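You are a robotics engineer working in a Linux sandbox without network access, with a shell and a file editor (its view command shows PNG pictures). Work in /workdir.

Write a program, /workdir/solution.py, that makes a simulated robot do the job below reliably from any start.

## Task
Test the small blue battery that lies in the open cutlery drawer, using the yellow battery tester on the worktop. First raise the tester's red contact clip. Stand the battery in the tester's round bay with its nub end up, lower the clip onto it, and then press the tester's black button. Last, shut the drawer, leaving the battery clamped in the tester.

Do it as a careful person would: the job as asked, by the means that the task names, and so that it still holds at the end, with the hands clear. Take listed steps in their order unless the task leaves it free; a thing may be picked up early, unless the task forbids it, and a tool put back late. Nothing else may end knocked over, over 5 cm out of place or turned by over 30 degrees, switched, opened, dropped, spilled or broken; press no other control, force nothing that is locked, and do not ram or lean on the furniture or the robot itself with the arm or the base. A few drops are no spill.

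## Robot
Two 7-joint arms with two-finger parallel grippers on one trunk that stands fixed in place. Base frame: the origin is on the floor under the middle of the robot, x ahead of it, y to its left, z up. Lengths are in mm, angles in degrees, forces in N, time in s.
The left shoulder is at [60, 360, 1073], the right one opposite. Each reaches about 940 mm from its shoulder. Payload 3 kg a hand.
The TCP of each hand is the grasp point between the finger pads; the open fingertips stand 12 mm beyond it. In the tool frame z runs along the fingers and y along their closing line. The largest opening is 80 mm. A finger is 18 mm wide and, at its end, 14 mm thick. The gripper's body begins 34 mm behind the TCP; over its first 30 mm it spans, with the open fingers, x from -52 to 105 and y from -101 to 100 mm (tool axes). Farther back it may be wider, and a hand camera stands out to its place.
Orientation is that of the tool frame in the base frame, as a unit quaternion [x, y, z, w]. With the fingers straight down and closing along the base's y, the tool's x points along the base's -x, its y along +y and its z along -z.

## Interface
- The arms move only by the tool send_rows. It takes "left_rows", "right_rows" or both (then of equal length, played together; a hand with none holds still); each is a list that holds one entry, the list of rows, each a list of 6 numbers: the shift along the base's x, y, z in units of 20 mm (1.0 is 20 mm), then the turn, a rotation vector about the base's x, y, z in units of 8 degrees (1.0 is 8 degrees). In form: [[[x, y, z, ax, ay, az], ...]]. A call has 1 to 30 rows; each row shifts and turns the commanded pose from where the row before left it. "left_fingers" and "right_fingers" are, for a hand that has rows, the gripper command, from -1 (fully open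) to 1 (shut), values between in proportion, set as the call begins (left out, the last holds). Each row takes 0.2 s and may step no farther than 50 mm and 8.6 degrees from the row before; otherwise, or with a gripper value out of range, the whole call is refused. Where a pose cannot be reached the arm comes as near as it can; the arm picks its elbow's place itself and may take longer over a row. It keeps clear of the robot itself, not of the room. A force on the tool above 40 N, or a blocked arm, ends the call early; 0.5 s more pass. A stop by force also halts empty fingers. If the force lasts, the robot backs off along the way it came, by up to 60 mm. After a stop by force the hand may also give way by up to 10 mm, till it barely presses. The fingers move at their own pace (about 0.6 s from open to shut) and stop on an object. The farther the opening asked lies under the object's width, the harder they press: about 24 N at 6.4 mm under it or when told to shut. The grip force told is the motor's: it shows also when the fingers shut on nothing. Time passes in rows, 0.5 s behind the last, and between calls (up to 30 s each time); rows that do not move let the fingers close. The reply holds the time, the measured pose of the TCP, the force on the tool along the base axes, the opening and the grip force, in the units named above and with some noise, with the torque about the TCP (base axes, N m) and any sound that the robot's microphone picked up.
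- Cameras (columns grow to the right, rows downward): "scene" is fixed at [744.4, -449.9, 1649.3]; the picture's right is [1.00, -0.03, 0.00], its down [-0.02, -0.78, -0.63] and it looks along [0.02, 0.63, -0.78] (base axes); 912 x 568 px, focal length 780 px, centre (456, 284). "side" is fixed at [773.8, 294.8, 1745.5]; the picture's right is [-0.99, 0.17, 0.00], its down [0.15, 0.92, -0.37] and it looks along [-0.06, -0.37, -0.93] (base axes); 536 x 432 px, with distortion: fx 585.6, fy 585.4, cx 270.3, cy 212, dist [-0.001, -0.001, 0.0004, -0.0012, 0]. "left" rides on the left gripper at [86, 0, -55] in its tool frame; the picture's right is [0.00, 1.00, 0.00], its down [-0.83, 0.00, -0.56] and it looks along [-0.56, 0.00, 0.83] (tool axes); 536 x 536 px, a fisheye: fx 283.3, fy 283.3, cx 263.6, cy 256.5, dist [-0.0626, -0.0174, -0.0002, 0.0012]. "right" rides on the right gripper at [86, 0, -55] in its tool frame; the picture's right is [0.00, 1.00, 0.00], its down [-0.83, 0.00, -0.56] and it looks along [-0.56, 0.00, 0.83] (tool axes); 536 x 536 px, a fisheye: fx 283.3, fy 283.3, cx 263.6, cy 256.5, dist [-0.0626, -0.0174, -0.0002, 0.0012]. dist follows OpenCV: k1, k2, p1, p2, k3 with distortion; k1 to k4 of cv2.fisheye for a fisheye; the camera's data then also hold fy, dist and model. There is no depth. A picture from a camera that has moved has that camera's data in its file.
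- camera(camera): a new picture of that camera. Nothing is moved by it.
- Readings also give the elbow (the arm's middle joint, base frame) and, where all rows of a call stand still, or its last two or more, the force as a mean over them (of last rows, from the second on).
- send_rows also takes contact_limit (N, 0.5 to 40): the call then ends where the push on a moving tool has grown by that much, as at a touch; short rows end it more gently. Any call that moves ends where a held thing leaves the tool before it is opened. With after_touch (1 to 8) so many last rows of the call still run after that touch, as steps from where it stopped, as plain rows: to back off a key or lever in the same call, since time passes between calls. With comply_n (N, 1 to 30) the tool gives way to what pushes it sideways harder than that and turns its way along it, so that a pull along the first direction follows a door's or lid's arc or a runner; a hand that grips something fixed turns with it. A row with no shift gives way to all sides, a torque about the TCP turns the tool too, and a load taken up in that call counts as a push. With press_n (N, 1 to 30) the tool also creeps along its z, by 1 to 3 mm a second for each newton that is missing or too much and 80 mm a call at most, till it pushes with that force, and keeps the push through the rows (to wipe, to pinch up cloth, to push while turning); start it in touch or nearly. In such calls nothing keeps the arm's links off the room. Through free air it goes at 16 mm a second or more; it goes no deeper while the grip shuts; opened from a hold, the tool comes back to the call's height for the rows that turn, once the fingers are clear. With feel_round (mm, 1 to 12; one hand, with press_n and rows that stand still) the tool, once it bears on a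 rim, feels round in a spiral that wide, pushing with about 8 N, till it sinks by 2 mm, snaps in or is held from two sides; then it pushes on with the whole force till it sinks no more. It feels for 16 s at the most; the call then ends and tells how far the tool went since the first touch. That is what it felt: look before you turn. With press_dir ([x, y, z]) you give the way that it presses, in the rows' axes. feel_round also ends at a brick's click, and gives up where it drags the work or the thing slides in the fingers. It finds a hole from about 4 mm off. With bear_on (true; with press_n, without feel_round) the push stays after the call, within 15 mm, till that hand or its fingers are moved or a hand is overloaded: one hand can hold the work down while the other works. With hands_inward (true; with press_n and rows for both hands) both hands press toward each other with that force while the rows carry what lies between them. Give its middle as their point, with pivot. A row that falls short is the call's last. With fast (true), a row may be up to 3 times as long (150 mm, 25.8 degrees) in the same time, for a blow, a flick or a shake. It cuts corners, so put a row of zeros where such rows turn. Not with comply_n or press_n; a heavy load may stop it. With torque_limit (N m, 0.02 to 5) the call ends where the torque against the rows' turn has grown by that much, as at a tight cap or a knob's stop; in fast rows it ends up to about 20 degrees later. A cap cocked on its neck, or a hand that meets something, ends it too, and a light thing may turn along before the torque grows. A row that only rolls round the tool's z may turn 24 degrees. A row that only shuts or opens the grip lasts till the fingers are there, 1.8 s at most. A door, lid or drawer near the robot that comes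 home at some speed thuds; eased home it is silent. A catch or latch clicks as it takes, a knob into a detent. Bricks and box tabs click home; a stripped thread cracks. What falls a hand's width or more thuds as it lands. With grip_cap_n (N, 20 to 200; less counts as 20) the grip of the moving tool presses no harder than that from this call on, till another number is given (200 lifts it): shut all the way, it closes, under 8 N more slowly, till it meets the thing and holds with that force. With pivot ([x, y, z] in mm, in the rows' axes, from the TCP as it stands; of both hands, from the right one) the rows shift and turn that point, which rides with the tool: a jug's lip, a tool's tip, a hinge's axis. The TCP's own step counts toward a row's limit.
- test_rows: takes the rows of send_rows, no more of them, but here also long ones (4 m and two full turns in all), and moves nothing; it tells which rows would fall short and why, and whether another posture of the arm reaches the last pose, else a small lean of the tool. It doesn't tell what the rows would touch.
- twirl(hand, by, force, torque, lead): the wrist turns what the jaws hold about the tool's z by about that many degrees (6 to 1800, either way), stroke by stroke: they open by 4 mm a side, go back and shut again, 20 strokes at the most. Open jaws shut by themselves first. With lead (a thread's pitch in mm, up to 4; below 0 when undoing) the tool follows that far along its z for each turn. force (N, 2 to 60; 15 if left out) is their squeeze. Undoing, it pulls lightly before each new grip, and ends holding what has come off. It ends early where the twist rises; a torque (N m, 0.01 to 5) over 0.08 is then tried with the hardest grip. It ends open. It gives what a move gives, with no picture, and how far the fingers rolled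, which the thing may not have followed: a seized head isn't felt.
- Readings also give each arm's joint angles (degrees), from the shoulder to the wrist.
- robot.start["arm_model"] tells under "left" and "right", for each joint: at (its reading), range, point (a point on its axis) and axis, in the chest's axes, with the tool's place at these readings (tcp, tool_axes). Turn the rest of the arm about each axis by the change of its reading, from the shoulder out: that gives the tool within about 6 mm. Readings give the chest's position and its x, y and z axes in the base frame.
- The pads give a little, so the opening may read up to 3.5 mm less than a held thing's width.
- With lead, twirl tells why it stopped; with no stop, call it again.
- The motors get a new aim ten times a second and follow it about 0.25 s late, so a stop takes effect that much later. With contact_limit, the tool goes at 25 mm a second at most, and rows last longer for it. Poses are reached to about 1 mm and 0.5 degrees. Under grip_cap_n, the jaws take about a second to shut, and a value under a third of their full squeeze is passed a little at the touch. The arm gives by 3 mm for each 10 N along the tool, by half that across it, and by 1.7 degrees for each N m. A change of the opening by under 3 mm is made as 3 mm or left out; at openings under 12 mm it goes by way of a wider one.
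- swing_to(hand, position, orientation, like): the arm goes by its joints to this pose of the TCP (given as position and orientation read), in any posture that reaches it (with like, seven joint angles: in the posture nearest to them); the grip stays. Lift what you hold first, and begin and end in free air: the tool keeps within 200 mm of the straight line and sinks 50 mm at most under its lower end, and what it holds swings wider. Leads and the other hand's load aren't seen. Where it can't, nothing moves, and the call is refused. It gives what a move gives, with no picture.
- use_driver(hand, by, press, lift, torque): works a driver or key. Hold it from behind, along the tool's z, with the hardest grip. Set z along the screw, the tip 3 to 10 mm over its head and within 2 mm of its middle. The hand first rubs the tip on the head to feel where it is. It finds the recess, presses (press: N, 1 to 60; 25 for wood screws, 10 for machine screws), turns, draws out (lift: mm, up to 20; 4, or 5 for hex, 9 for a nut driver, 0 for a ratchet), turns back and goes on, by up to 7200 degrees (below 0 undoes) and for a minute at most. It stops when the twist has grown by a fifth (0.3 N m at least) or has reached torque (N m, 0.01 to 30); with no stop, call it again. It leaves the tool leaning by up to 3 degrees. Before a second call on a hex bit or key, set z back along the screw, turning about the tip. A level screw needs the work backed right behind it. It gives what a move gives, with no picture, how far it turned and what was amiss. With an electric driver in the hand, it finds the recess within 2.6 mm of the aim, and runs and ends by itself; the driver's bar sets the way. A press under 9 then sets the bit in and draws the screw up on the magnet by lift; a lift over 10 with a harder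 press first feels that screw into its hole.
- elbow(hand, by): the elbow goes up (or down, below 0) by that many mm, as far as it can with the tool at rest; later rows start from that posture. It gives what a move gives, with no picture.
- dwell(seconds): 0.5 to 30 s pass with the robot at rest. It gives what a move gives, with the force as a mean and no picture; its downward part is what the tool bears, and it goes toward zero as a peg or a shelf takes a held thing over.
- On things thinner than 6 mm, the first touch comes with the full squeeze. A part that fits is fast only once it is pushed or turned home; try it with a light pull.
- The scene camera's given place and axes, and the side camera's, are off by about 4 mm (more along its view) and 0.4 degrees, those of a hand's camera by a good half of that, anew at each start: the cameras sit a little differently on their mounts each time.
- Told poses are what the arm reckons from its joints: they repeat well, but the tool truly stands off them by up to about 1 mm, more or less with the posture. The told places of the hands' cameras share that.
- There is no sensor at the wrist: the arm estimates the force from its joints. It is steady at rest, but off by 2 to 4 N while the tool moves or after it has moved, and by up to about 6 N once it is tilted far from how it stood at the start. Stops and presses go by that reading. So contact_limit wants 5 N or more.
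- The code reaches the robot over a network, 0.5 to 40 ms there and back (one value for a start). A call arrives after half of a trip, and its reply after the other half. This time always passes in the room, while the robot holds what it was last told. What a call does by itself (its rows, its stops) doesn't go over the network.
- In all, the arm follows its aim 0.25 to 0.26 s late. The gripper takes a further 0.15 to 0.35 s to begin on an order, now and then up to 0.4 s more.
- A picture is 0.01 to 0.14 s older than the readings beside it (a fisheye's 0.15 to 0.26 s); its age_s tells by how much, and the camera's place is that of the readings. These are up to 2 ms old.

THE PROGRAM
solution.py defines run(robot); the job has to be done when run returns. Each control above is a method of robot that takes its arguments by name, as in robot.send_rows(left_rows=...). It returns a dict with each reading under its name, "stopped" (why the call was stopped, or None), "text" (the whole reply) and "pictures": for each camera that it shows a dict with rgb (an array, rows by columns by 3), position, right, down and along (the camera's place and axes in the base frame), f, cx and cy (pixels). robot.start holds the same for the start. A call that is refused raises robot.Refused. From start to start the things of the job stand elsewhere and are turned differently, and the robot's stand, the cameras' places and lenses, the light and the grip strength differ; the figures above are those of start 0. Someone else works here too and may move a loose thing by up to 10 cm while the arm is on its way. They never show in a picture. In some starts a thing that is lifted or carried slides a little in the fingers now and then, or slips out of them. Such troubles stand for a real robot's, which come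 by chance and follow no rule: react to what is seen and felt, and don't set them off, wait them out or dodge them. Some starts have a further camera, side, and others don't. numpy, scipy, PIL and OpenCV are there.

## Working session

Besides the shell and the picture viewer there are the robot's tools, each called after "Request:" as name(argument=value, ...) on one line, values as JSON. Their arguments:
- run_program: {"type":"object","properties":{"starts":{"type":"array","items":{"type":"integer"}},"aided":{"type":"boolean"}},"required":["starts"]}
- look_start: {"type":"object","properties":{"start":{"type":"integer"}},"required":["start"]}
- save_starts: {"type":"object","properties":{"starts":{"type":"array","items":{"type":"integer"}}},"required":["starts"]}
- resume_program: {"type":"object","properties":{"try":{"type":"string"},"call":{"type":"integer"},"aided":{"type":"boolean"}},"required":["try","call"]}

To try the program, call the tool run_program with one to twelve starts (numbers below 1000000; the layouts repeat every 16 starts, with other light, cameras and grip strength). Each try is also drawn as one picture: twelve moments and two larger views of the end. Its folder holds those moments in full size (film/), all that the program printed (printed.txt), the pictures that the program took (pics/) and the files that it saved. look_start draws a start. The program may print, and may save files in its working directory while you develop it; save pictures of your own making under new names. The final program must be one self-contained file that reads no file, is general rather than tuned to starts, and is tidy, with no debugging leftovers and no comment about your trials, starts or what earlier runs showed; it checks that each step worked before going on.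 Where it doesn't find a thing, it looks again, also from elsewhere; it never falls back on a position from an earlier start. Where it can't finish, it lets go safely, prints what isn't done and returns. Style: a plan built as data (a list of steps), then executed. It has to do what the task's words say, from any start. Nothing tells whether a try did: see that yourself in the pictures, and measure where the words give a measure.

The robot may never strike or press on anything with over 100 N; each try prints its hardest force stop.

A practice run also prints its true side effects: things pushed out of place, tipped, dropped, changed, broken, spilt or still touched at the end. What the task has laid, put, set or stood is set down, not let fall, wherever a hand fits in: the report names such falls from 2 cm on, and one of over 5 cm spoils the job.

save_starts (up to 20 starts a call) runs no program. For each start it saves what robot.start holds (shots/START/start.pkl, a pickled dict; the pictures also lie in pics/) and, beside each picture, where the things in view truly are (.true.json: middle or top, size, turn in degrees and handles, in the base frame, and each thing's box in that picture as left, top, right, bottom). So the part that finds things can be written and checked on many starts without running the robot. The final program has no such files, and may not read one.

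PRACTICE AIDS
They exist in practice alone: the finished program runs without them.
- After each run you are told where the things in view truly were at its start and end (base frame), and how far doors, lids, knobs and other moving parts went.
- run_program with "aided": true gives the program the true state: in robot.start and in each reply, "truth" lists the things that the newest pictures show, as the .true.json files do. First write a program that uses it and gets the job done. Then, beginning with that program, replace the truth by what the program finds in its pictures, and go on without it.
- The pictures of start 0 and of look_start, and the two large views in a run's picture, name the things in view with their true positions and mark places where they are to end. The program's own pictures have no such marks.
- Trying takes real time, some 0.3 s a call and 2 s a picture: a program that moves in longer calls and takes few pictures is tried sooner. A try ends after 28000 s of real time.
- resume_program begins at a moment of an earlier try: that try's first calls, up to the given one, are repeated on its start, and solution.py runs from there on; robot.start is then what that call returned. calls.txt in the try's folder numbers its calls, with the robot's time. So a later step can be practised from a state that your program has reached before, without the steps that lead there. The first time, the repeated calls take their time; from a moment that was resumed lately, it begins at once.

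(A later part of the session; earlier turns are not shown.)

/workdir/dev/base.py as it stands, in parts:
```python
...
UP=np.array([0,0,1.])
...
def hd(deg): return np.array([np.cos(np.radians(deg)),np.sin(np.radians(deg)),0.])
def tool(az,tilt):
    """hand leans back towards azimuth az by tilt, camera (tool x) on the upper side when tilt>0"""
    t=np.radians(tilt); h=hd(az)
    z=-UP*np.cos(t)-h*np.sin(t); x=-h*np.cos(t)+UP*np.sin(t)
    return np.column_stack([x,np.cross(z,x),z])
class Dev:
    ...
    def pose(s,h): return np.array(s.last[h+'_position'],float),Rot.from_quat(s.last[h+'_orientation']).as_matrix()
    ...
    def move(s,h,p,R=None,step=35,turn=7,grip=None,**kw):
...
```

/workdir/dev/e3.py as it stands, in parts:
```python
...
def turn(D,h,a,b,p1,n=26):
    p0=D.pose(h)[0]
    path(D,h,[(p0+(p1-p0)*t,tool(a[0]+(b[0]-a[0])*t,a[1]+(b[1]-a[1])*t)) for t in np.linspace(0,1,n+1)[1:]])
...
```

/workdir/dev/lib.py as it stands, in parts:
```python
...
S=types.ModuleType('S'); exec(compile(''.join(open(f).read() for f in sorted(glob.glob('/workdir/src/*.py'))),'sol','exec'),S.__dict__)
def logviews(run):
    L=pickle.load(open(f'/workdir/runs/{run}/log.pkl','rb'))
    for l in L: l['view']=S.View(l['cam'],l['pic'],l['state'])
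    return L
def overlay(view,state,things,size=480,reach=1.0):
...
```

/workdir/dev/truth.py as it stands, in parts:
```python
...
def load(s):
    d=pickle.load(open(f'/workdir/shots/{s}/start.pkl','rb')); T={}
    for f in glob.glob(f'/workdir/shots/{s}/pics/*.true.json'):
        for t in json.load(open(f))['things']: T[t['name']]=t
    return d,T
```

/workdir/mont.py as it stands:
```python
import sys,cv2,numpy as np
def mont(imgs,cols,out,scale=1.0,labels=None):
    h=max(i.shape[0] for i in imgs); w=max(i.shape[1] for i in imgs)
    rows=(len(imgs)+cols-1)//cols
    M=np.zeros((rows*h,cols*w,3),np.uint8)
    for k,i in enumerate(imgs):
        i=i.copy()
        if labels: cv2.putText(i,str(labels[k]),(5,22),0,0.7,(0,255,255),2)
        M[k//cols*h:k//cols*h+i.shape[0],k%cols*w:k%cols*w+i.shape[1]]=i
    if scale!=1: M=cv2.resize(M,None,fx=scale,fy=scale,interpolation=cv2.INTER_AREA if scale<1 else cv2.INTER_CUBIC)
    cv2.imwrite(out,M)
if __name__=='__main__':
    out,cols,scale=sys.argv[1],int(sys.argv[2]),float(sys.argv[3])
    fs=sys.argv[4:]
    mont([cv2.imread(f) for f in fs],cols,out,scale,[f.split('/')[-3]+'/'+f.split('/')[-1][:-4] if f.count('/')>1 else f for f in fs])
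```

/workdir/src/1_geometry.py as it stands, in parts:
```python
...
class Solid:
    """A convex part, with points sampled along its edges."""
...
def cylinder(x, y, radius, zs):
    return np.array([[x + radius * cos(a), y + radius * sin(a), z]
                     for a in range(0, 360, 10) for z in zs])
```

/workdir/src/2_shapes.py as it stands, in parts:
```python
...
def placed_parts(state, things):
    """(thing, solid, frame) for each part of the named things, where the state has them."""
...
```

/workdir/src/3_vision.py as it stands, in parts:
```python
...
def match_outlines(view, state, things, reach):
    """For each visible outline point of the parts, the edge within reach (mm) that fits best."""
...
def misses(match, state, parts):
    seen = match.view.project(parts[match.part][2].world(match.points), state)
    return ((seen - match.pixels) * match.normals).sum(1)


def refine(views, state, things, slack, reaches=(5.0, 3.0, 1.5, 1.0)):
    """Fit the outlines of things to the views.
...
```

```bash
cd /workdir; cat src/3_vision.py dev/lib.py dev/b1.py
```

```text
# ------------------------------------------------------------------------------------ pictures

class View:
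    """A white-balanced picture with its camera and the hands that may be in the way."""

    def __init__(self, name, picture, readings):
        self.name = name
        axes = np.column_stack([picture[key] for key in ("right", "down", "along")])
        self.told = Frame(np.array(picture["position"], float), axes)
        self.focal = np.array([picture["f"], picture.get("fy", picture["f"])])
        self.centre = np.array([picture["cx"], picture["cy"]])
        self.fisheye = picture.get("model") == "fisheye"
        self.distortion = picture.get("dist")
        self.hands = []
        for hand in HANDS:
            tool = tool_frame(readings, hand)
            solids = PALM + finger_solids(round(readings[hand + "_width"]))
            self.hands += [(solid, tool) for solid in solids + [CAMERA] * (hand != name)]

        rgb = cv2.GaussianBlur(np.asarray(picture["rgb"], np.float32), (0, 0), 0.6)
        lit = rgb[(rgb.min(2) > 50) & (rgb.max(2) < 240)]
        self.rgb = rgb / np.median(lit / lit.mean(1, keepdims=True), axis=0)
        r, g, b = cv2.split(self.rgb)
        total = r + g + b + 30.0
        yellow = (np.minimum(r, 1.4 * g) - b) / total / 0.35
        self.maps = {"yellow": yellow, "plain": -yellow, "red": (r - g) / total / 0.4,
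                     "blue": (b - r) / total / 0.3, "black": -np.log(total / 400.0) / 1.2}

    def camera(self, state):
        """The camera's frame, corrected for how it sits on its mount."""
        mount = state.get(self.name + " mount")
        if mount is None:
            return self.told
        return Frame(self.told.world(mount[:3]), self.told.axes @ turn(mount[3:]))

    def bend(self, angle):
        return angle * np.polyval([*self.distortion[::-1], 1.0], angle * angle)

    def project(self, points, state):
        seen = self.camera(state).local(points)
        if self.fisheye:
            radius = np.hypot(seen[..., 0], seen[..., 1]) + 1e-9
            scale = self.bend(np.minimum(np.arctan2(radius, seen[..., 2]), 1.4)) / radius
        else:
            scale = 1.0 / np.maximum(seen[..., 2], 1.0)
        return self.centre + self.focal * seen[..., :2] * scale[..., None]

    def rays(self, pixels, state):
        flat = (np.asarray(pixels, float) - self.centre) / self.focal
        radius = np.linalg.norm(flat, axis=-1, keepdims=True) + 1e-9
        angles = np.linspace(0.0, 1.3, 200)
        angle = np.interp(radius, self.bend(angles), angles) if self.fisheye else np.arctan(radius)
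        seen = np.concatenate([flat / radius * np.sin(angle), np.cos(angle)], axis=-1)
        return seen @ self.camera(state).axes.T

    def shows(self, pixels):
        size = np.array(self.rgb.shape[1::-1])
        inside = ((pixels > 3) & (pixels < size - 4)).all(-1)
        if self.fisheye:
            inside &= np.linalg.norm(pixels - self.centre, axis=-1) < 0.51 * size[0]
        return inside

    def hidden(self, points, state):
        """Which points are behind a hand."""
        eye = self.camera(state).origin
        return np.any([solid.hides(tool.local(eye), tool.local(points), 1.5)
                       for solid, tool in self.hands], axis=0)


def tool_frame(readings, hand):
    return Frame(np.array(readings[hand + "_position"], float),
                 Rotation.from_quat(readings[hand + "_orientation"]).as_matrix())


def sample(image, pixels):
    """The image's values at pixel positions of any shape."""
    flat = pixels.reshape(-1, pixels.shape[-2], 2).astype(np.float32)
    values = cv2.remap(image, flat, None, cv2.INTER_LINEAR, borderMode=cv2.BORDER_REPLICATE)
    return values.reshape(pixels.shape[:-1] + image.shape[2:])


Match = namedtuple("Match", "view part points normals pixels weights")


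def match_outlines(view, state, things, reach):
    """For each visible outline point of the parts, the edge within reach (mm) that fits best."""
    parts = placed_parts(state, things)
    eye = view.camera(state).origin
    matches = []
    for index, (_, solid, frame) in enumerate(parts):
        points, outward = solid.outline(frame.local(eye))
        if not len(points):
            continue
        spots = frame.world(points)
        pixels = view.project(spots, state)
        free = view.shows(pixels) & ~view.hidden(spots, state)
        for _, other, place in parts:
            if other is not solid:
                free &= ~other.hides(place.local(eye), place.local(spots + unit(eye - spots)), 0.2)
        if not free.any():
            continue
        points, pixels = points[free], pixels[free]
        normals = view.project(frame.world(points + outward[free]), state) - pixels
        span = max(2.0, reach * np.linalg.norm(normals, axis=1).mean())
        normals = unit(normals)
        steps = np.arange(-span - 1.0, span + 1.01, 0.25)
        line = pixels[:, None] + normals[:, None] * steps[:, None]
        colour, rgb = sample(view.maps[solid.colour], line), sample(view.rgb, line)
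        fall = np.clip((colour[:, :-8] - colour[:, 8:]) / 0.3, 0.0, 1.0)
        change = np.linalg.norm(rgb[:, :-8] - rgb[:, 8:], axis=2)
        steps = steps[4:-4]
        strength = fall * change
        best = (fall * np.sqrt(change) * np.exp(-0.7 * (steps / span) ** 2)).argmax(1)
        near = abs(steps - steps[best][:, None]) <= 1.5
        peak = (strength * near).max(1)
        crest = np.clip(strength * near - 0.6 * peak[:, None], 0.0, None) + 1e-9
        offsets = (crest * steps).sum(1) / crest.sum(1)
        weights = np.clip((peak - 6.0) / 25.0, 0.0, 1.0)
        matches.append(Match(view, index, points, normals, pixels + normals * offsets[:, None],
                             weights))
    return matches


def misses(match, state, parts):
    seen = match.view.project(parts[match.part][2].world(match.points), state)
    return ((seen - match.pixels) * match.normals).sum(1)


def refine(views, state, things, slack, reaches=(5.0, 3.0, 1.5, 1.0)):
    """Fit the outlines of things to the views.

    slack tells how far each entry of the state may be off; other entries stay. Gives the new
    state and, for each thing, the share of its outline that then lies on an edge.
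    """
    def varied(change):
        new, used = dict(state), 0
        for key, spread in slack.items():
            new[key] = state[key] + change[used:used + len(state[key])] * spread
            used += len(state[key])
        return new

    def residuals(change):
        new = varied(change)
        parts = placed_parts(new, things)
        errors = [misses(match, new, parts) * match.weights for match in matches]
        return np.concatenate(errors + [0.5 * change])

    change = np.zeros(sum(len(state[key]) for key in slack))
    for reach in reaches:
        matches = [match for view in views
                   for match in match_outlines(view, varied(change), things, reach)]
        change = least_squares(residuals, change, loss="cauchy", f_scale=0.4 * reach,
                               max_nfev=12).x
    state = varied(change)
    parts = placed_parts(state, things)
    hits = {name: [] for name, _, _ in parts}
    for match in matches:
        good = (abs(misses(match, state, parts)) < 1.0) & (match.weights > 0.2)
        hits[parts[match.part][0]] += list(good)
    return state, {name: sum(good) / max(len(good), 15) for name, good in hits.items()}


import glob,types,sys,pickle,numpy as np,cv2
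sys.path.insert(0,'/workdir')
from mont import mont
np.set_printoptions(precision=2,suppress=True,linewidth=170)
S=types.ModuleType('S'); exec(compile(''.join(open(f).read() for f in sorted(glob.glob('/workdir/src/*.py'))),'sol','exec'),S.__dict__)
def logviews(run):
    L=pickle.load(open(f'/workdir/runs/{run}/log.pkl','rb'))
    for l in L: l['view']=S.View(l['cam'],l['pic'],l['state'])
    return L
def overlay(view,state,things,size=480,reach=1.0):
    ms=S.match_outlines(view,state,things,reach); parts=S.placed_parts(state,things)
    if not ms: return np.zeros((size,size,3),np.uint8)
    px=np.vstack([m.pixels for m in ms]); c=(px.min(0)+px.max(0))/2; h=(px.max(0)-px.min(0)).max()/2+8; k=size/2/h
    M=np.array([[k,0,size/2-k*c[0]],[0,k,size/2-k*c[1]]])
    im=cv2.warpAffine((np.clip(view.rgb/255,0,1)**.7*255).astype(np.uint8)[...,::-1],M,(size,size),flags=cv2.INTER_CUBIC)
    for m in ms:
        a=view.project(parts[m.part][2].world(m.points),state); e=S.misses(m,state,parts)
        for p,w,d in zip(a,m.weights,e):
            q=M@[*p,1]; cv2.circle(im,(int(q[0]*16),int(q[1]*16)),20,(0,255,0) if w>.2 and abs(d)<1 else (255,0,255),-1,cv2.LINE_AA,4)
    return im
from lib import *
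import time
L=logviews('002_start3')[10:]+logviews('003_start3')[:1]
V=[l['view'] for l in L]
st={'tester':np.array([805,26,910,30.]),'clip':np.array([0.]),'left mount':np.zeros(6),'right mount':np.zeros(6)}
t=time.time()
m=[2,2,2,.25,.25,.25]
st,q=S.refine(V,st,['tester'],{'tester':[5,5,5,3],'left mount':m,'right mount':m})
print(st,q,time.time()-t)
mont([overlay(v,st,['tester']) for v in V[1:]],4,'../v/a.png')
```

```bash
cd /workdir; cat dev/base.py dev/kin.py dev/truth.py dev/e3.py mont.py
```

```text
import numpy as np, cv2, pickle
from scipy.spatial.transform import Rotation as Rot
np.set_printoptions(precision=2,suppress=True,linewidth=150)
UP=np.array([0,0,1.])
def unit(v): v=np.asarray(v,float); return v/np.linalg.norm(v)
def hd(deg): return np.array([np.cos(np.radians(deg)),np.sin(np.radians(deg)),0.])
def tool(az,tilt):
    """hand leans back towards azimuth az by tilt, camera (tool x) on the upper side when tilt>0"""
    t=np.radians(tilt); h=hd(az)
    z=-UP*np.cos(t)-h*np.sin(t); x=-h*np.cos(t)+UP*np.sin(t)
    return np.column_stack([x,np.cross(z,x),z])
class Dev:
    def __init__(s,robot): s.r=robot; s.last=robot.start; s.log=[]
    def pose(s,h): return np.array(s.last[h+'_position'],float),Rot.from_quat(s.last[h+'_orientation']).as_matrix()
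    def rows(s,h,p,R,step=35,turn=7):
        p0,R0=s.pose(h); w=Rot.from_matrix(R@R0.T).as_rotvec(degrees=True); d=np.asarray(p)-p0
        n=int(max(1,np.ceil(np.linalg.norm(d)/step),np.ceil(np.linalg.norm(w)/turn)))
        return [list(map(float,np.r_[d/20/n,w/8/n]))]*n
    def move(s,h,p,R=None,step=35,turn=7,grip=None,**kw):
        if R is None: R=s.pose(h)[1]
        rows=s.rows(h,p,R,step,turn)
        if grip is not None: kw[h+'_fingers']=grip/-40+1
        while rows:
            s.last=s.r.send_rows(**{h+'_rows':[rows[:30]]},**kw); rows=rows[30:]
            if s.last['stopped']: print('STOP',s.last['stopped']); break
        q,Q=s.pose(h)
        print(h,'t',s.last['time_s'],'at',q,'err',q-p,round(np.degrees(Rot.from_matrix(Q@R.T).magnitude()),2),'F',s.last[h+'_force'],'w',s.last[h+'_width'],s.last[h+'_grasp_force'],'J',s.last[h+'_joint angles'])
    def grip(s,h,w,n=5,**kw):
        s.last=s.r.send_rows(**{h+'_rows':[[[0]*6]*n],h+'_fingers':w/-40+1},**kw)
        print('grip',s.last[h+'_width'],s.last[h+'_grasp_force'])
    def snap(s,cam,tag=''):
        o=s.r.camera(camera=cam)
        s.log.append(dict(tag=tag,cam=cam,pic=o['pictures'][cam],state={k:v for k,v in s.last.items() if k!='pictures'},truth=o.get('truth')))
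        return o
    def save(s): pickle.dump(s.log,open('log.pkl','wb'))
def thing(o,name):
    t=o['truth']
    if isinstance(t,dict): t=t.get('things',t)
    return [x for x in t if x['name']==name][0]
CAM=np.array([86,0,-55.]); ALONG=unit([-.5624,0,.8269])
def look_pose(target,R,d): return np.asarray(target)-R@(CAM+ALONG*d)
import numpy as np, pickle
from scipy.spatial.transform import Rotation as Rot
from base import *
class Arm:
    def __init__(s,start,h):
        m=start['arm_model'][h]; c=np.array(start['chest position'])
        s.at=np.array(m['at']); s.lim=np.array(m['range']); s.pt=np.array(m['point'])+c
        s.ax=np.array([unit(a) for a in m['axis']]); s.tcp=np.array(m['tcp'])+c; s.R=np.array(m['tool_axes']).T
    def fk(s,q):
        R=np.eye(3); t=np.zeros(3); P=[];A=[]
        for i in range(7):
            P.append(R@s.pt[i]+t);A.append(R@s.ax[i])
            Q=cv2.Rodrigues(s.ax[i]*np.radians(q[i]-s.at[i]))[0]
            t=t+R@(s.pt[i]-Q@s.pt[i]); R=R@Q
        return R@s.tcp+t,R@s.R,np.array(P),np.array(A)
    def ik(s,p,R,q,margin=3,n=60):
        q=np.array(q,float); lo=s.lim[:,0]+margin; hi=s.lim[:,1]-margin; q=np.clip(q,lo,hi)
        for _ in range(n):
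            a,Q,P,A=s.fk(q)
            e=np.r_[(p-a)/300,cv2.Rodrigues(R@Q.T)[0].ravel()]
            if np.linalg.norm(e)<5e-4: return q,0
            J=np.vstack([np.cross(A,a-P).T/300,A.T])
            free=np.ones(7)
            for _ in range(2):
                Jf=J*free
                dq=np.degrees(Jf.T@np.linalg.solve(Jf@Jf.T+2e-3*np.eye(6),e))
                bad=((q>=hi)&(dq>0))|((q<=lo)&(dq<0))
                if not bad.any(): break
                free[bad]=0
            q=np.clip(q+dq*min(1,20/max(1e-9,abs(dq).max())),lo,hi)
        return q,np.linalg.norm(e)*300
import json,glob,pickle,numpy as np
def load(s):
    d=pickle.load(open(f'/workdir/shots/{s}/start.pkl','rb')); T={}
    for f in glob.glob(f'/workdir/shots/{s}/pics/*.true.json'):
        for t in json.load(open(f))['things']: T[t['name']]=t
    return d,T
def path(D,h,poses,**kw):
    p0,R0=D.pose(h); rows=[]
    for p,R in poses:
        w=Rot.from_matrix(R@R0.T).as_rotvec(degrees=True); rows.append(list(map(float,np.r_[(p-p0)/20,w/8]))); p0,R0=p,R
    while rows:
        D.last=D.r.send_rows(**{h+'_rows':[rows[:30]]},**kw); rows=rows[30:]
        if D.last['stopped']: break
    print('path',D.last['stopped'],D.pose(h)[0],D.pose(h)[0]-p0,D.last[h+'_force'],D.last[h+'_width'],D.last[h+'_joint angles'],[l for l in D.last['text'].split('\n') if not l.startswith(('left','right','chest','time'))])
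def state(D,cam='right',tag=''):
    o=D.snap(cam,tag)
    print('   ',[(t['name'][-6:],t.get('now',t.get('centre',t.get('top'))),t.get('yaw'),t.get('tilt')) for t in o['truth'] if 'tester' in t['name'] or 'cell' in t['name'] or 'top drawer' in t['name']])
    return o
def turn(D,h,a,b,p1,n=26):
    p0=D.pose(h)[0]
    path(D,h,[(p0+(p1-p0)*t,tool(a[0]+(b[0]-a[0])*t,a[1]+(b[1]-a[1])*t)) for t in np.linspace(0,1,n+1)[1:]])
def run(robot):
    D=Dev(robot)
    bay=np.array([805,26,940.]); o=bay-30*UP; u=hd(30); v=hd(120)
    T=lambda a,b,c:o+a*u+b*v+c*UP
    D.move('right',[480,-330,1150],tool(30,-30))
    c=np.array([577,-66,785.])
    turn(D,'left',(120,60),(-21,0),c+120*UP)
    state(D,'left','over cell')
    D.move('left',c+30*UP,grip=30); state(D,'left','near cell')
    D.move('left',c+12*UP)
    D.move('left',c+0*UP,step=1,contact_limit=5); print(D.last['text'])
    D.move('left',D.pose('left')[0]+1.0*UP)
    D.grip('left',0,7); state(D,'left','held'); z=D.pose('left')[0][2]
    spot=np.array([635,-50,z])
    D.move('left',D.pose('left')[0]+25*UP); D.move('left',spot+25*UP,tool(-90,0)); state(D,'left','held2')
    D.move('left',spot+4*UP); D.move('left',spot); D.grip('left',30); D.move('left',spot+60*UP); 
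    c=np.array(thing(state(D,'left','laid'),'alkaline cell')['centre'])
    turn(D,'left',(-90,0),(90,45),c+80*UP+20*hd(90))
    t=thing(state(D,'left','pre'),'alkaline cell'); c=np.array(t['centre']); n=hd(t['yaw'])
    R=tool(t['yaw'],45); g=c+15*n+8.5*UP
    D.move('left',g+20*UP,R); state(D,'left','pre2'); D.move('left',g+5*UP,R)
    D.move('left',g-5*UP,R,step=1,contact_limit=5)
    D.move('left',D.pose('left')[0]+1.0*UP,R)
    D.grip('left',0,7); t=thing(state(D,'left','held'),'alkaline cell')
    p,Q=D.pose('left'); foot=Q.T@(np.array(t['centre'])-25*hd(t['yaw'])-p); print(foot)
    D.move('left',p+40*UP,R); state(D,'left','lifted')
    turn(D,'left',(90,45),(-60,-45),np.array([690,60,1000.]))
    state(D,'left','up')
    R=tool(-60,-45); D.move('left',T(0,40,70)-R@foot,R); D.move('left',T(0,0,56)-R@foot,R); D.move('left',T(0,0,56)-R@foot,R)
    Rr=tool(30,-50); D.move('right',look_pose(T(0,0,70),Rr,230),Rr,grip=0)
    state(D,'left','hover');state(D,'right','hover')
    D.move('left',T(0,0,27)-R@foot,R,step=1,contact_limit=5)
    state(D,'left','in');state(D,'right','in')
    D.save()
import sys,cv2,numpy as np
def mont(imgs,cols,out,scale=1.0,labels=None):
    h=max(i.shape[0] for i in imgs); w=max(i.shape[1] for i in imgs)
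    rows=(len(imgs)+cols-1)//cols
    M=np.zeros((rows*h,cols*w,3),np.uint8)
    for k,i in enumerate(imgs):
        i=i.copy()
        if labels: cv2.putText(i,str(labels[k]),(5,22),0,0.7,(0,255,255),2)
        M[k//cols*h:k//cols*h+i.shape[0],k%cols*w:k%cols*w+i.shape[1]]=i
    if scale!=1: M=cv2.resize(M,None,fx=scale,fy=scale,interpolation=cv2.INTER_AREA if scale<1 else cv2.INTER_CUBIC)
    cv2.imwrite(out,M)
if __name__=='__main__':
    out,cols,scale=sys.argv[1],int(sys.argv[2]),float(sys.argv[3])
    fs=sys.argv[4:]
    mont([cv2.imread(f) for f in fs],cols,out,scale,[f.split('/')[-3]+'/'+f.split('/')[-1][:-4] if f.count('/')>1 else f for f in fs])
```

```bash
cd /workdir; cat > dev/s1.py <<'E'
from truth import *
for s in range(16):
    d,T=load(s)
    c=T.get('alkaline cell'); t=[v for k,v in T.items() if 'tester' in k]; dr=[v for k,v in T.items() if 'top drawer' in k]
    if s==0:
        for k,v in T.items(): print(k,v)
    print(s,'cell',c and (c['centre'],c['yaw']),'dr',dr[0].get('centre'),'tester',[(x.get('centre'),x.get('top')) for x in t][:2],list(d['pictures']))
E
cd dev; python3 s1.py | cut -c1-330; cat ../runs/003_start3/calls.txt | cut -c1-100 | tail -12
```

```text
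battery tester contact clip {'name': 'battery tester contact clip', 'centre': [874.0, 1.0, 993.0], 'handles': [[866.0, 14.0, 993.0]], 'moves': 'turns', 'axis': [0.87, 0.5, 0.0], 'pivot': [884.0, -16.0, 991.0], 'now': -0.0, 'shut_open': [0.0, 110.0]}
alkaline cell {'name': 'alkaline cell', 'centre': [721.0, 96.0, 785.0], 'size': [50.0, 14.0, 14.0], 'yaw': -78.0, 'tilt': 0, 'foot_top_z': [778.0, 792.0], 'box': [151, 215, 178, 229]}
battery tester bay {'name': 'battery tester bay', 'top': [876.0, -2.0, 940.0], 'size': [16.0, 16.0], 'yaw': -150.0}
battery tester button {'name': 'battery tester button', 'centre': [856.0, 32.0, 939.0], 'handles': [[856.0, 32.0, 941.0]], 'moves': 'slides', 'axis': [0.0, 0.0, -1.0], 'now': -0.0, 'shut_open': [0.0, 2.0]}
galley top drawer {'name': 'galley top drawer', 'centre': [678.0, 9.0, 792.0], 'handles': [[447.0, 9.0, 808.0]], 'moves': 'slides', 'axis': [-1.0, 0.0, 0.0], 'now': 300.0, 'shut_open': [0.0, 377.0], 'box': [-10, 55, 247, 269]}
microwave power dial {'name': 'microwave power dial', 'centre': [901.0, 417.0, 1094.0], 'handles': [[901.0, 417.0, 1094.0]], 'moves': 'turns', 'axis': [0.98, 0.21, 0.0], 'pivot': [914.0, 420.0, 1094.0], 'now': 180.0, 'shut_open': [0.0, 180.0], 'box': [347, 417, 372, 431]}
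microwave timer dial {'name': 'microwave timer dial', 'centre': [901.0, 417.0, 1002.0], 'handles': [[901.0, 417.0, 1002.0]], 'moves': 'turns', 'axis': [0.98, 0.21, 0.0], 'pivot': [914.0, 420.0, 1002.0], 'now': 0.0, 'shut_open': [0.0, 300.0], 'box': [337, 369, 365, 400]}
fork {'name': 'fork', 'centre': [617.0, 101.0, 780.0], 'size': [24.0, 180.0, 4.0], 'yaw': -91.0, 'tilt': 0, 'foot_top_z': [778.0, 782.0], 'box': [139, 111, 181, 215]}
dessert spoon {'name': 'dessert spoon', 'centre': [617.0, -107.0, 783.0], 'size': [38.0, 176.0, 10.0], 'yaw': -89.0, 'tilt': 0, 'foot_top_z': [778.0, 788.0], 'box': [49, 130, 96, 225]}
0 cell ([721.0, 96.0, 785.0], -78.0) dr [678.0, 9.0, 792.0] tester [([874.0, 1.0, 993.0], None), (None, [876.0, -2.0, 940.0])] ['scene', 'right', 'left', 'side']
1 cell ([551.0, -45.0, 785.0], -106.0) dr [678.0, -41.0, 792.0] tester [([803.0, 2.0, 993.0], None), (None, [805.0, -1.0, 940.0])] ['scene', 'right', 'left', 'side']
2 cell ([562.0, -97.0, 785.0], -105.0) dr [578.0, -41.0, 792.0] tester [([703.0, 47.0, 993.0], None), (None, [705.0, 44.0, 940.0])] ['scene', 'right', 'left', 'side']
3 cell ([577.0, -66.0, 785.0], 159.0) dr [678.0, -41.0, 792.0] tester [([803.0, 29.0, 993.0], None), (None, [805.0, 26.0, 940.0])] ['scene', 'right', 'left', 'side']
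4 cell ([557.0, -97.0, 785.0], -106.0) dr [678.0, -41.0, 792.0] tester [([803.0, 43.0, 993.0], None), (None, [805.0, 40.0, 940.0])] ['scene', 'right', 'left', 'side']
5 cell ([637.0, 22.0, 785.0], -9.0) dr [678.0, 9.0, 792.0] tester [([842.0, 1.0, 993.0], None), (None, [844.0, -2.0, 940.0])] ['scene', 'right', 'left', 'side']
6 cell ([683.0, 7.0, 785.0], -45.0) dr [678.0, -41.0, 792.0] tester [([803.0, -17.0, 993.0], None), (None, [805.0, -20.0, 940.0])] ['scene', 'right', 'left', 'side']
7 cell ([687.0, -68.0, 785.0], -151.0) dr [678.0, -41.0, 792.0] tester [([803.0, 120.0, 993.0], None), (None, [805.0, 117.0, 940.0])] ['scene', 'right', 'left', 'side']
8 cell ([514.0, 3.0, 785.0], 173.0) dr [578.0, 59.0, 792.0] tester [([703.0, 0.0, 993.0], None), (None, [705.0, -3.0, 940.0])] ['scene', 'right', 'left', 'side']
9 cell ([500.0, 9.0, 785.0], 6.0) dr [628.0, 9.0, 792.0] tester [([753.0, 93.0, 993.0], None), (None, [755.0, 90.0, 940.0])] ['scene', 'right', 'left', 'side']
10 cell ([792.0, 74.0, 785.0], -34.0) dr [728.0, -41.0, 792.0] tester [([853.0, 116.0, 993.0], None), (None, [855.0, 113.0, 940.0])] ['scene', 'right', 'left', 'side']
11 cell ([733.0, 17.0, 785.0], 21.0) dr [728.0, -41.0, 792.0] tester [([853.0, 64.0, 993.0], None), (None, [855.0, 61.0, 940.0])] ['scene', 'right', 'left', 'side']
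12 cell ([632.0, -38.0, 785.0], -117.0) dr [578.0, -41.0, 792.0] tester [([703.0, -13.0, 993.0], None), (None, [705.0, -16.0, 940.0])] ['scene', 'right', 'left', 'side']
13 cell ([606.0, -33.0, 785.0], -40.0) dr [678.0, 9.0, 792.0] tester [([803.0, -32.0, 993.0], None), (None, [805.0, -35.0, 940.0])] ['scene', 'right', 'left', 'side']
14 cell ([637.0, -1.0, 785.0], -5.0) dr [578.0, 59.0, 792.0] tester [([703.0, 11.0, 993.0], None), (None, [705.0, 8.0, 940.0])] ['scene', 'right', 'left', 'side']
15 cell ([632.0, 78.0, 785.0], 179.0) dr [578.0, 59.0, 792.0] tester [([703.0, 17.0, 993.0], None), (None, [705.0, 14.0, 940.0])] ['scene', 'right', 'left', 'side']
19 19.1 s send_rows
20 20.9 s send_rows
21 20.9 s camera
22 21.6 s send_rows
23 21.7 s camera
24 22.4 s send_rows
25 24.1 s send_rows
26 24.1 s camera
27 25.1 s send_rows
28 25.1 s camera
29 25.1 s camera
30 25.2 s camera
```

View /workdir/start0/pics/000_scene.png

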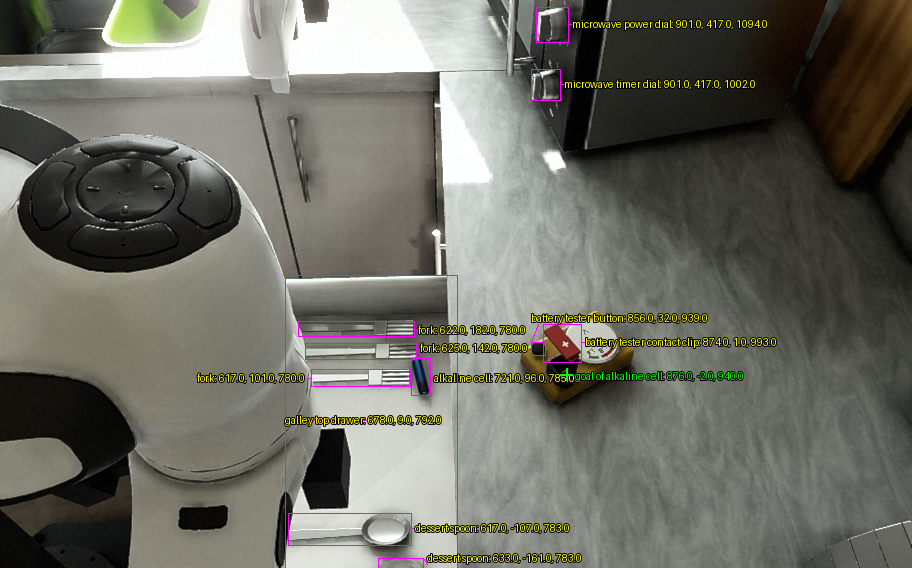

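```bash
cd /workdir/dev; cat e1.py e2.py | head -50; cat > t1.py <<'E'
from lib import *
L=logviews('002_start3')
for i,l in enumerate(L): print(i,l['cam'],l['tag'],l['state']['left_position'])
mont([l['pic']['rgb'][...,::-1] for l in L[:10] if l['cam']!='scene'],4,'../v/a.png',0.75)
E
python3 t1.py
```

```text
def run(robot):
    D=Dev(robot)
    print(robot.start['truth'])
    bay=np.array([805,26,940.])
    c=bay+[5,10,15]
    o=robot.send_rows(left_rows=[[[0]*6]]); print(o['text'],list(o['pictures']))
    o=D.snap('left'); print(o.keys(), o['text'])
    D.move('left',[560,120,1130],tool(0,0))
    R=tool(90,-56); D.move('right',look_pose([540,120,1190],R,330),R)
    D.snap('right','hand side'); D.snap('scene'); D.snap('side')
    D.move('left',[560,120,1130],tool(-90,0)); D.snap('right','hand back')
    D.move('left',[560,120,1130],tool(0,0)); 
    D.move('left',[560,120,1130],tool(85,0)); D.snap('right','hand front')
    D.grip('left',14); D.snap('right','hand front 14'); D.snap('left','14')
    D.move('left',[560,120,1130],tool(0,0)); D.snap('right','hand side 14')
    D.grip('left',0,8); D.snap('left','0'); D.grip('left',80); 
    D.move('right',[450,-330,1250],tool(0,0))
    for az,tilt,d in [(0,0,260),(0,-30,200),(0,0,180),(-60,0,180),(-60,-25,175),(-60,-45,160),(-15,-45,160),(30,-30,170),(30,0,180),(80,10,180),(120,30,170),(120,60,170)]:
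        R=tool(az,tilt)
        D.move('left',look_pose(c,R,d),R)
        D.snap('left',f'{az} {tilt} {d}')
    D.save()
def path(D,h,poses,**kw):
    p0,R0=D.pose(h); rows=[]
    for p,R in poses:
        w=Rot.from_matrix(R@R0.T).as_rotvec(degrees=True); rows.append(list(map(float,np.r_[(p-p0)/20,w/8]))); p0,R0=p,R
    D.last=D.r.send_rows(**{h+'_rows':[rows]},**kw)
    print('path',D.last['stopped'],D.pose(h)[0]-p0,D.last[h+'_force'],[l for l in D.last['text'].split('\n') if 'sound' in l or 'hear' in l])
def state(D,cam='right'):
    o=D.snap(cam)
    print('   ',[(t['name'][-6:],t.get('now',t.get('centre',t.get('top'))),t.get('yaw'),t.get('tilt')) for t in o['truth'] if 'tester' in t['name'] or 'cell' in t['name']])
def run(robot):
    D=Dev(robot)
    bay=np.array([805,26,940.]); o=bay-30*UP; u=hd(30); v=hd(120)
    T=lambda a,b,c:o+a*u+b*v+c*UP
    R=tool(30,-50); D.move('right',look_pose(T(0,0,70),R,230),R,grip=0)
    state(D)
    R=tool(60,30); D.move('left',T(0,110,150),R,grip=0)
    R=tool(120,60); D.move('left',T(0,70,80),R)
    C=R@np.array([9,0,12.])
    arc=lambda f,r=31:T(0,-16+r*np.cos(np.radians(f)),81+r*np.sin(np.radians(f)))-C
    D.move('left',arc(-20)+15*v); D.move('left',arc(-20)); state(D)
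    for a,b in [(-20,10),(10,30),(30,60),(60,80),(80,105)]:
        path(D,'left',[(arc(f),R) for f in np.linspace(a,b,7)[1:]],contact_limit=10); state(D)
        if b in(30,60,80):
            D.move('left',arc(b-20)); state(D); D.move('left',arc(b))
    D.move('left',arc(105)+50*v); state(D); D.snap('left'); D.snap('scene')
    D.save()
0 left  [627.6, 292.2, 1166.7]
1 right hand side [559.3, 120.6, 1130.0]
2 scene  [559.3, 120.6, 1130.0]
3 side  [559.3, 120.6, 1130.0]
4 right hand back [560.8, 120.2, 1130.2]
5 right hand front [559.5, 120.0, 1130.1]
6 right hand front 14 [559.7, 120.0, 1130.2]
7 left 14 [559.7, 120.0, 1130.2]
8 right hand side 14 [560.0, 120.5, 1130.3]
9 left 0 [559.9, 120.8, 1130.5]
10 left 0 0 260 [749.4, 35.8, 1114.2]
11 left 0 -30 200 [732.0, 36.2, 1037.2]
12 left 0 0 180 [786.9, 36.6, 1047.3]
13 left -60 0 180 [787.5, 38.7, 1046.5]
14 left -60 -25 175 [785.7, 78.2, 1032.0]
15 left -60 -45 160 [781.4, 86.0, 1007.1]
16 left -15 -45 160 [754.2, 51.0, 1006.9]
17 left 30 -30 170 [765.3, 10.1, 1024.3]
18 left 30 0 180 [788.2, 25.3, 1042.9]
19 left 80 10 180 [788.2, 25.4, 1042.8]
20 left 120 30 170 [792.0, 66.9, 1034.1]
21 left 120 60 170 [776.2, 95.1, 1006.6]
```

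View /workdir/v/a.png

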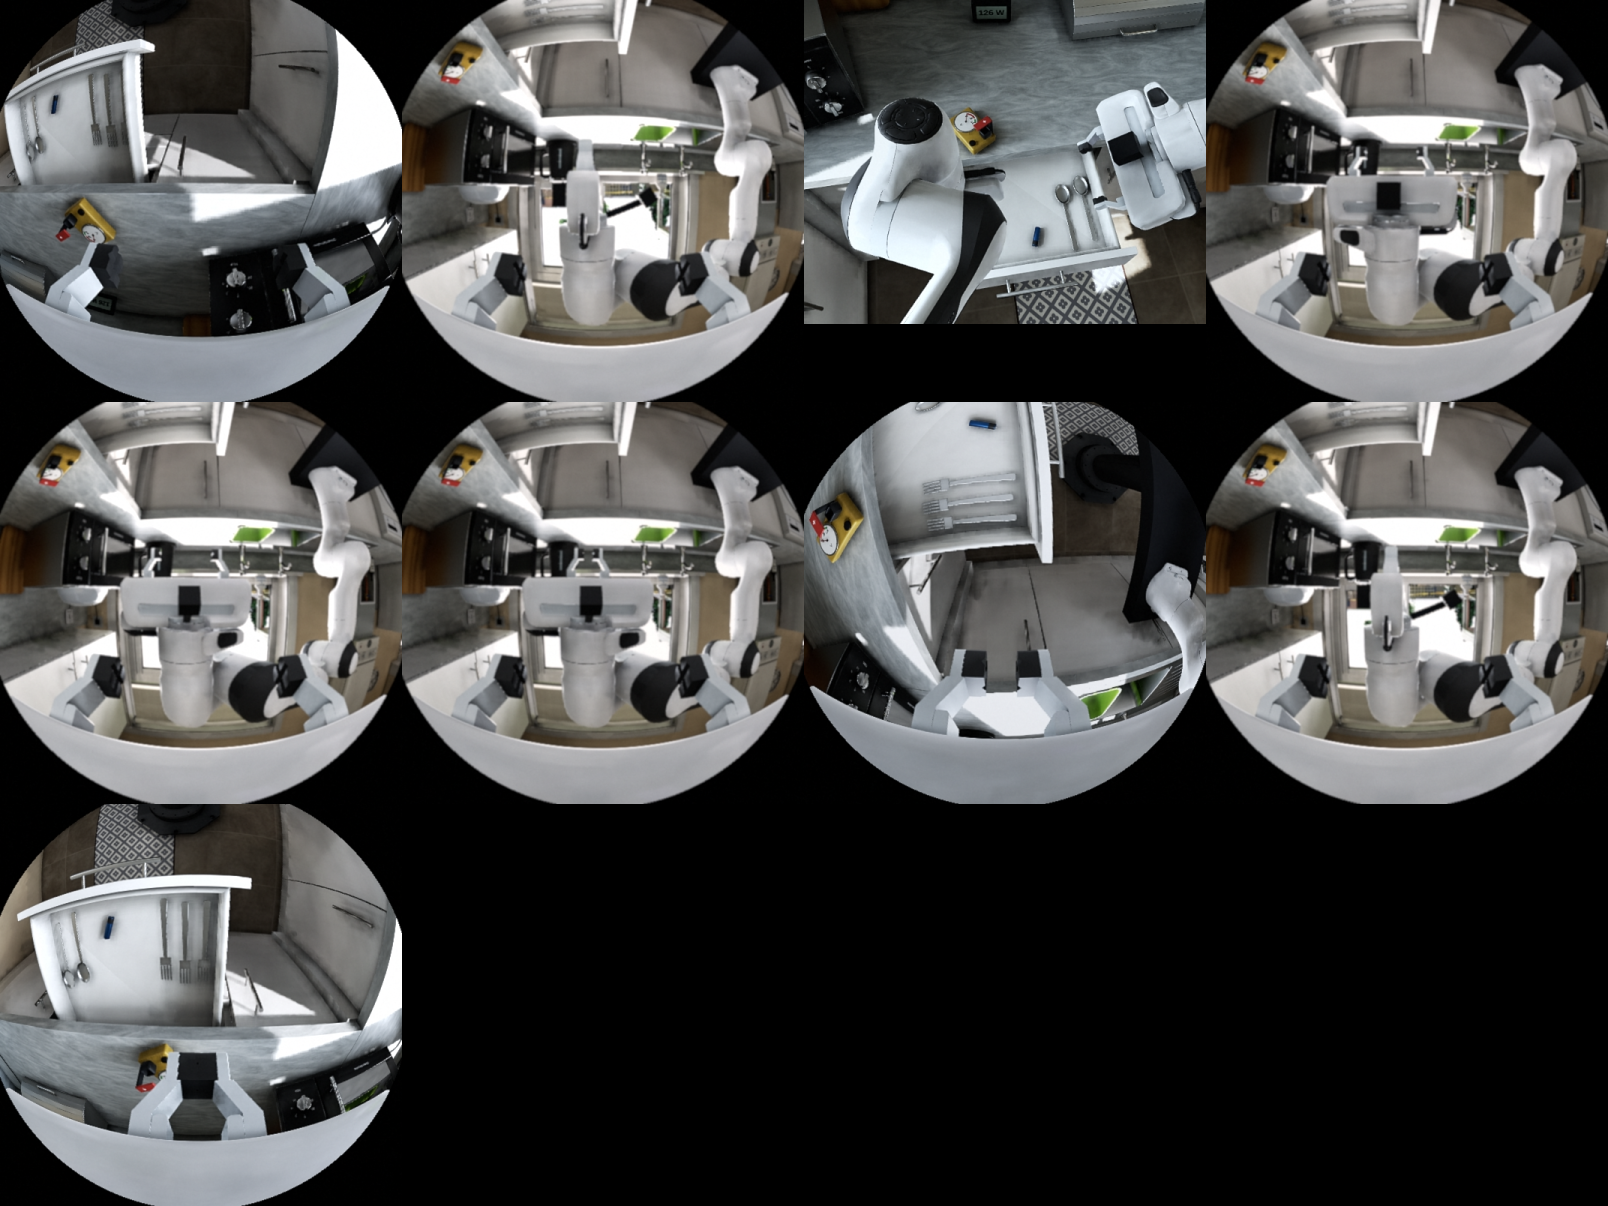

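```bash
cd /workdir/dev; python3 - <<'E'
s=open('e3.py').read()
s=s.replace("D.move('right',[480,-330,1150],tool(30,-30))","D.move('right',[580,-330,1180],tool(0,0))")
s=s.replace("turn(D,'left',(120,60),(-21,0),c+120*UP)","D.move('left',D.pose('left')[0]+80*UP); turn(D,'left',(120,60),(-21,40),c+170*UP)")
s=s.replace("D.move('left',c+30*UP,grip=30)","D.move('left',c+40*UP,grip=30)").replace("D.move('left',c+12*UP)","D.move('left',c+14*UP)")
s=s.replace("D.move('left',spot+25*UP,tool(-90,0))","D.move('left',spot+100*UP); turn(D,'left',(-21,40),(-90,40),spot+100*UP,10); D.move('left',spot+25*UP)")
s=s.replace("turn(D,'left',(-90,0),(90,45),c+80*UP+20*hd(90))","D.move('left',c+200*UP); turn(D,'left',(-90,40),(90,45),c+200*UP+20*hd(90),30)")
s=s.replace("turn(D,'left',(90,45),(-60,-45),np.array([690,60,1000.]))","D.move('left',p+200*UP,R); turn(D,'left',(90,45),(-60,-45),np.array([690,60,1020.]))")
open('e4.py','w').write(s)
E
cat base.py e4.py > ../solution.py
```

```text
(no output)
```

Request:
resume_program(try="003_start3", call=27, aided=true)

```text
start 3: the program crashed; ended at 43 s after 14 calls; force stops 0; side effects: blue cell is still touched; picture: runs/005_start3/film.png
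truly, at the start (base frame, mm): battery tester contact clip middle [803.0, 29.0, 993.0], turned to -0.0 degrees (shut 0.0, open 110.0); alkaline cell middle [577.0, -66.0, 785.0], turned 159.0 degrees; battery tester bay top [805.0, 26.0, 940.0], turned -150.0 degrees; battery tester button middle [785.0, 60.0, 939.0], slid to -0.0 (shut 0.0, open 2.0); galley top drawer middle [678.0, -41.0, 792.0], slid to 300.0 (shut 0.0, open 377.0); microwave power dial middle [901.0, 367.0, 1094.0], turned to 180.0 degrees (shut 0.0, open 180.0); microwave timer dial middle [901.0, 367.0, 1002.0], turned to 0.0 degrees (shut 0.0, open 300.0); battery tester needle middle [856.0, 66.0, 940.0], turned to 0.0 degrees (shut 0.0, open 96.0); battery tester middle [830.0, 58.0, 948.0], turned -150.0 degrees; microwave door middle [883.0, 583.0, 1044.0], turned to 0.0 degrees (shut 0.0, open 100.0); fork middle [622.0, 132.0, 780.0], turned -92.0 degrees; fork middle [625.0, 92.0, 780.0], turned -91.0 degrees
truly, at the end (base frame, mm): battery tester contact clip middle [817.0, 4.0, 1009.0], turned to 108.7 degrees (shut 0.0, open 110.0); alkaline cell middle [633.0, -51.0, 886.0], turned -155.0 degrees; battery tester bay top [805.0, 26.0, 940.0], turned -150.0 degrees; galley top drawer middle [678.0, -41.0, 792.0], slid to 300.0 (shut 0.0, open 377.0); fork middle [617.0, 51.0, 780.0], turned -91.0 degrees; dessert spoon middle [617.0, -158.0, 783.0], turned -89.0 degrees; fork middle [625.0, 92.0, 780.0], turned -91.0 degrees; dessert spoon middle [633.0, -211.0, 783.0], turned -89.0 degrees; fork middle [622.0, 132.0, 780.0], turned -92.0 degrees; battery tester middle [830.0, 58.0, 948.0], turned -150.0 degrees; galley second drawer middle [978.0, -41.0, 673.0], slid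 to 0.0 (shut 0.0, open 377.0)
truly, parts that move: battery tester contact clip turns from 0 (shut) to 110 (open) degrees: -0 at the start, -0 to 108.7 on the way, 108.7 at the end; battery tester button slides from 0 (shut) to 2 (open) mm: -0 at the start, -0 to -0 on the way, -0 at the end; galley top drawer slides from 0 (shut) to 377 (open) mm: 300 at the start, 300 to 300 on the way, 300 at the end; microwave power dial turns from 0 (shut) to 180 (open) degrees: 180 at the start, 180 to 180 on the way, 180 at the end; microwave timer dial turns from 0 (shut) to 300 (open) degrees: 0 at the start, 0 to 0 on the way, 0 at the end; battery tester needle turns from 0 (shut) to 96 (open) degrees: 0 at the start, 0 to 0 on the way, 0 at the end; microwave door turns from 0 (shut) to 100 (open) degrees: 0 at the start, 0 to 0 on the way, 0 at the end; galley second drawer slides from 0 (shut) to 377 (open) mm: 0 at the start, 0 to 0 on the way, 0 at the end
1.0, 0.0, -0.001]
right_force: [1.0, 0.7, 0.4]
right_ft_torque: [-0.07, 0.22, -0.04]
right_width: 0.0
right_grasp_force: 26.9
right_joint angles: [-10.4, -7.6, 12.9, 110.9, 1.8, 76.6, 2.1]
right_elbow: [101.1, -348.9, 1396.9]
left joints allow a turn about the tool's z of: [280.0, -80.0]
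chest position: [0.2, -0.1, 1072.7]
chest axes: [[1.0, 0.0, 0.0], [0.0, 1.0, 0.0], [0.0, 0.0, 1.0]]
stopped in row 10 (left hand): the force on the tool changed by as much as was asked; the commanded pose now lies on the row's line, as far along as the tool got
left t 38.8 at [577.2 -65.9 794.1] err [-1.   0.  -0.1] 0.2 F [2.6, -0.8, 2.1] w 30.0 0.0 J [22.5, 62.2, 11.0, 65.8, 27.0, 82.9, 44.0]
grip 12.9 35.9
    [('t clip', 104.5, None, None), ('e cell', [575.0, -67.0, 785.0], -155.0, 14), ('er bay', [805.0, 26.0, 940.0], -150.0, None), ('button', -0.0, None, None), ('drawer', 300.0, None, None), ('tester', [830.0, 58.0, 948.0], -150.0, 0), ('needle', 0.0, None, None)]
left t 41.9 at [577.1 -65.7 818.6] err [ 0.   0.3 -0.5] 0.2 F [2.1, 0.6, 1.3] w 12.9 35.9 J [22.2, 59.4, 11.1, 67.3, 27.1, 84.1, 44.8]
left t 43.2 at [635.  -50.3 895. ] err [ 0.  -0.3  0.9] 0.13 F [2.1, -0.1, 2.1] w 12.9 35.4 J [20.7, 68.2, 11.5, 40.0, 25.2, 102.0, 51.2]
Traceback (most recent call last):
  File "solution.py", line 71, in run
    D.move('left',D.pose('left')[0]+25*UP); D.move('left',spot+100*UP); turn(D,'left',(-21,40),(-90,40),spot+100*UP,10); D.move('left',spot+25*UP); state(D,'left','held2')
                                                                        ~~~~^^^^^^^^^^^^^^^^^^^^^^^^^^^^^^^^^^^^^^^^^^^
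  File "solution.py", line 56, in turn
    path(D,h,[(p0+(p1-p0)*t,tool(a[0]+(b[0]-a[0])*t,a[1]+(b[1]-a[1])*t)) for t in np.linspace(0,1,n+1)[1:]])
    ~~~~^^^^^^^^^^^^^^^^^^^^^^^^^^^^^^^^^^^^^^^^^^^^^^^^^^^^^^^^^^^^^^^^^^^^^^^^^^^^^^^^^^^^^^^^^^^^^^^^^^^^
  File "solution.py", line 47, in path
    D.last=D.r.send_rows(**{h+'_rows':[rows[:30]]},**kw); rows=rows[30:]
           ~~~~~~~~~~~~~^^^^^^^^^^^^^^^^^^^^^^^^^^^^^^^^
Refused: row 1 steps farther than a row can; nothing moved
```

```bash
cd /workdir/dev; cat > b2.py <<'E'
from lib import *
from scipy.optimize import least_squares
L=logviews('002_start3')[10:]+logviews('003_start3')
L=[l for l in L if l['cam'] in('left','right')]
def clip(l): 
    t=[t for t in l['truth'] if 'clip' in t['name']]; return t[0]['now'] if t else None
L=[l for l in L if clip(l) is not None]
print([(l['cam'],clip(l)) for l in L])
V=[l['view'] for l in L]
st={'tester':np.array([805,26,910,30.]),'clip':np.array([0.]),'left mount':np.zeros(6),'right mount':np.zeros(6)}
m=np.array([2,2,2,.25,.25,.25])
st,q=S.refine(V[:13],st,['tester'],{'tester':[5,5,5,3],'left mount':m,'right mount':m})
B=np.array([[-17.5,92.5,-20,50,0,26],[28,88,-14,46,26,28],[-7.5,7.5,31.5,46.5,27,31],[-10.5,10.5,-10.5,10.5,26,47],[-5,5,-19,-13,26,77],[-9,9,0,42,0,4]],float)
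def build(B):
    bx=lambda b,r=0:S.box(b[0:2],b[2:4],b[4:6],r)
    def cy(b):
        p=S.cylinder(0,0,1,b[4:6]); p[:,0]=p[:,0]*(b[1]-b[0])/2+(b[0]+b[1])/2; p[:,1]=p[:,1]*(b[3]-b[2])/2+(b[2]+b[3])/2; return p
    S.TESTER[:]=[S.Solid(bx(B[0],4),'yellow',3),S.Solid(cy(B[1]),'plain',3),S.Solid(cy(B[2]),'black',1),S.Solid(bx(B[3],.5),'black',1),S.Solid(bx(B[4]),'black',1)]
    S.CLIP=S.Solid(bx(B[5]),'red',1)
B0=B.copy()
for reach in (3,2,2,1.5,1,1,1):
    build(B)
    ms=[(clip(l),mm) for l in L for mm in S.match_outlines(l['view'],dict(st,clip=[clip(l)]),['tester'],reach)]
    def un(x):
        s=dict(st); s['tester']=st['tester']; s['left mount']=x[36:42]; s['right mount']=x[42:48]; return x[:36].reshape(6,6),s
    def res(x):
        b,s=un(x); out=[]
        for c,mm in ms:
            s['clip']=[c]; parts=S.placed_parts(s,['tester']); i=mm.part
            p=b[i,0::2]+(mm.points-B[i,0::2])/(B[i,1::2]-B[i,0::2])*(b[i,1::2]-b[i,0::2])
            out.append(S.misses(mm._replace(points=p),s,parts)*mm.weights)
        return np.concatenate(out+[(x[:36]-B0.ravel())*.3,x[36:42]/m*.5,x[42:48]/m*.5])
    st['tester']=np.array([805,26,910,30.])
    x=least_squares(res,np.r_[B.ravel(),st['left mount'],st['right mount']],loss='cauchy',f_scale=.4*reach,max_nfev=8).x
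    B,st=un(x)
print(B,st)
build(B)
mont([overlay(l['view'],dict(st,clip=[clip(l)]),['tester'],520) for l in [L[i] for i in (1,3,5,7,8,11,12,-2,-1)]],3,'../v/a.png')
E
time python3 b2.py
```

```text
[('left', -0.0), ('left', -0.0), ('left', -0.0), ('left', -0.0), ('left', -0.0), ('left', -0.0), ('left', -0.0), ('left', -0.0), ('left', -0.0), ('left', -0.0), ('left', -0.0), ('left', -0.0), ('right', -0.0), ('right', -0.0), ('right', 15.6), ('right', 27.9), ('right', 27.9), ('right', 58.7), ('right', 59.3), ('right', 80.9), ('right', 80.9), ('right', 104.5), ('right', 104.5), ('left', 104.5)]
[[-17.17  93.59 -19.69  50.64  -0.53  24.16]
 [ 27.48  88.92 -15.01  46.39  26.89  26.01]
 [ -8.2    7.77  31.94  47.21  26.14  29.59]
 [-11.14  11.21 -10.93  11.08  26.13  47.18]
 [ -5.87   5.12 -19.04 -14.38  26.55  77.83]
 [ -9.22   8.37   0.6   42.36   1.34   4.7 ]] {'tester': array([805.,  26., 910.,  30.]), 'clip': array([0.]), 'left mount': array([ 0.84,  4.74,  1.67,  0.61, -0.32, -0.21]), 'right mount': array([-4.18, -1.72,  1.04,  0.11,  0.99, -0.36])}
real	0m36.240s
user	0m46.111s
sys	0m0.543s
```

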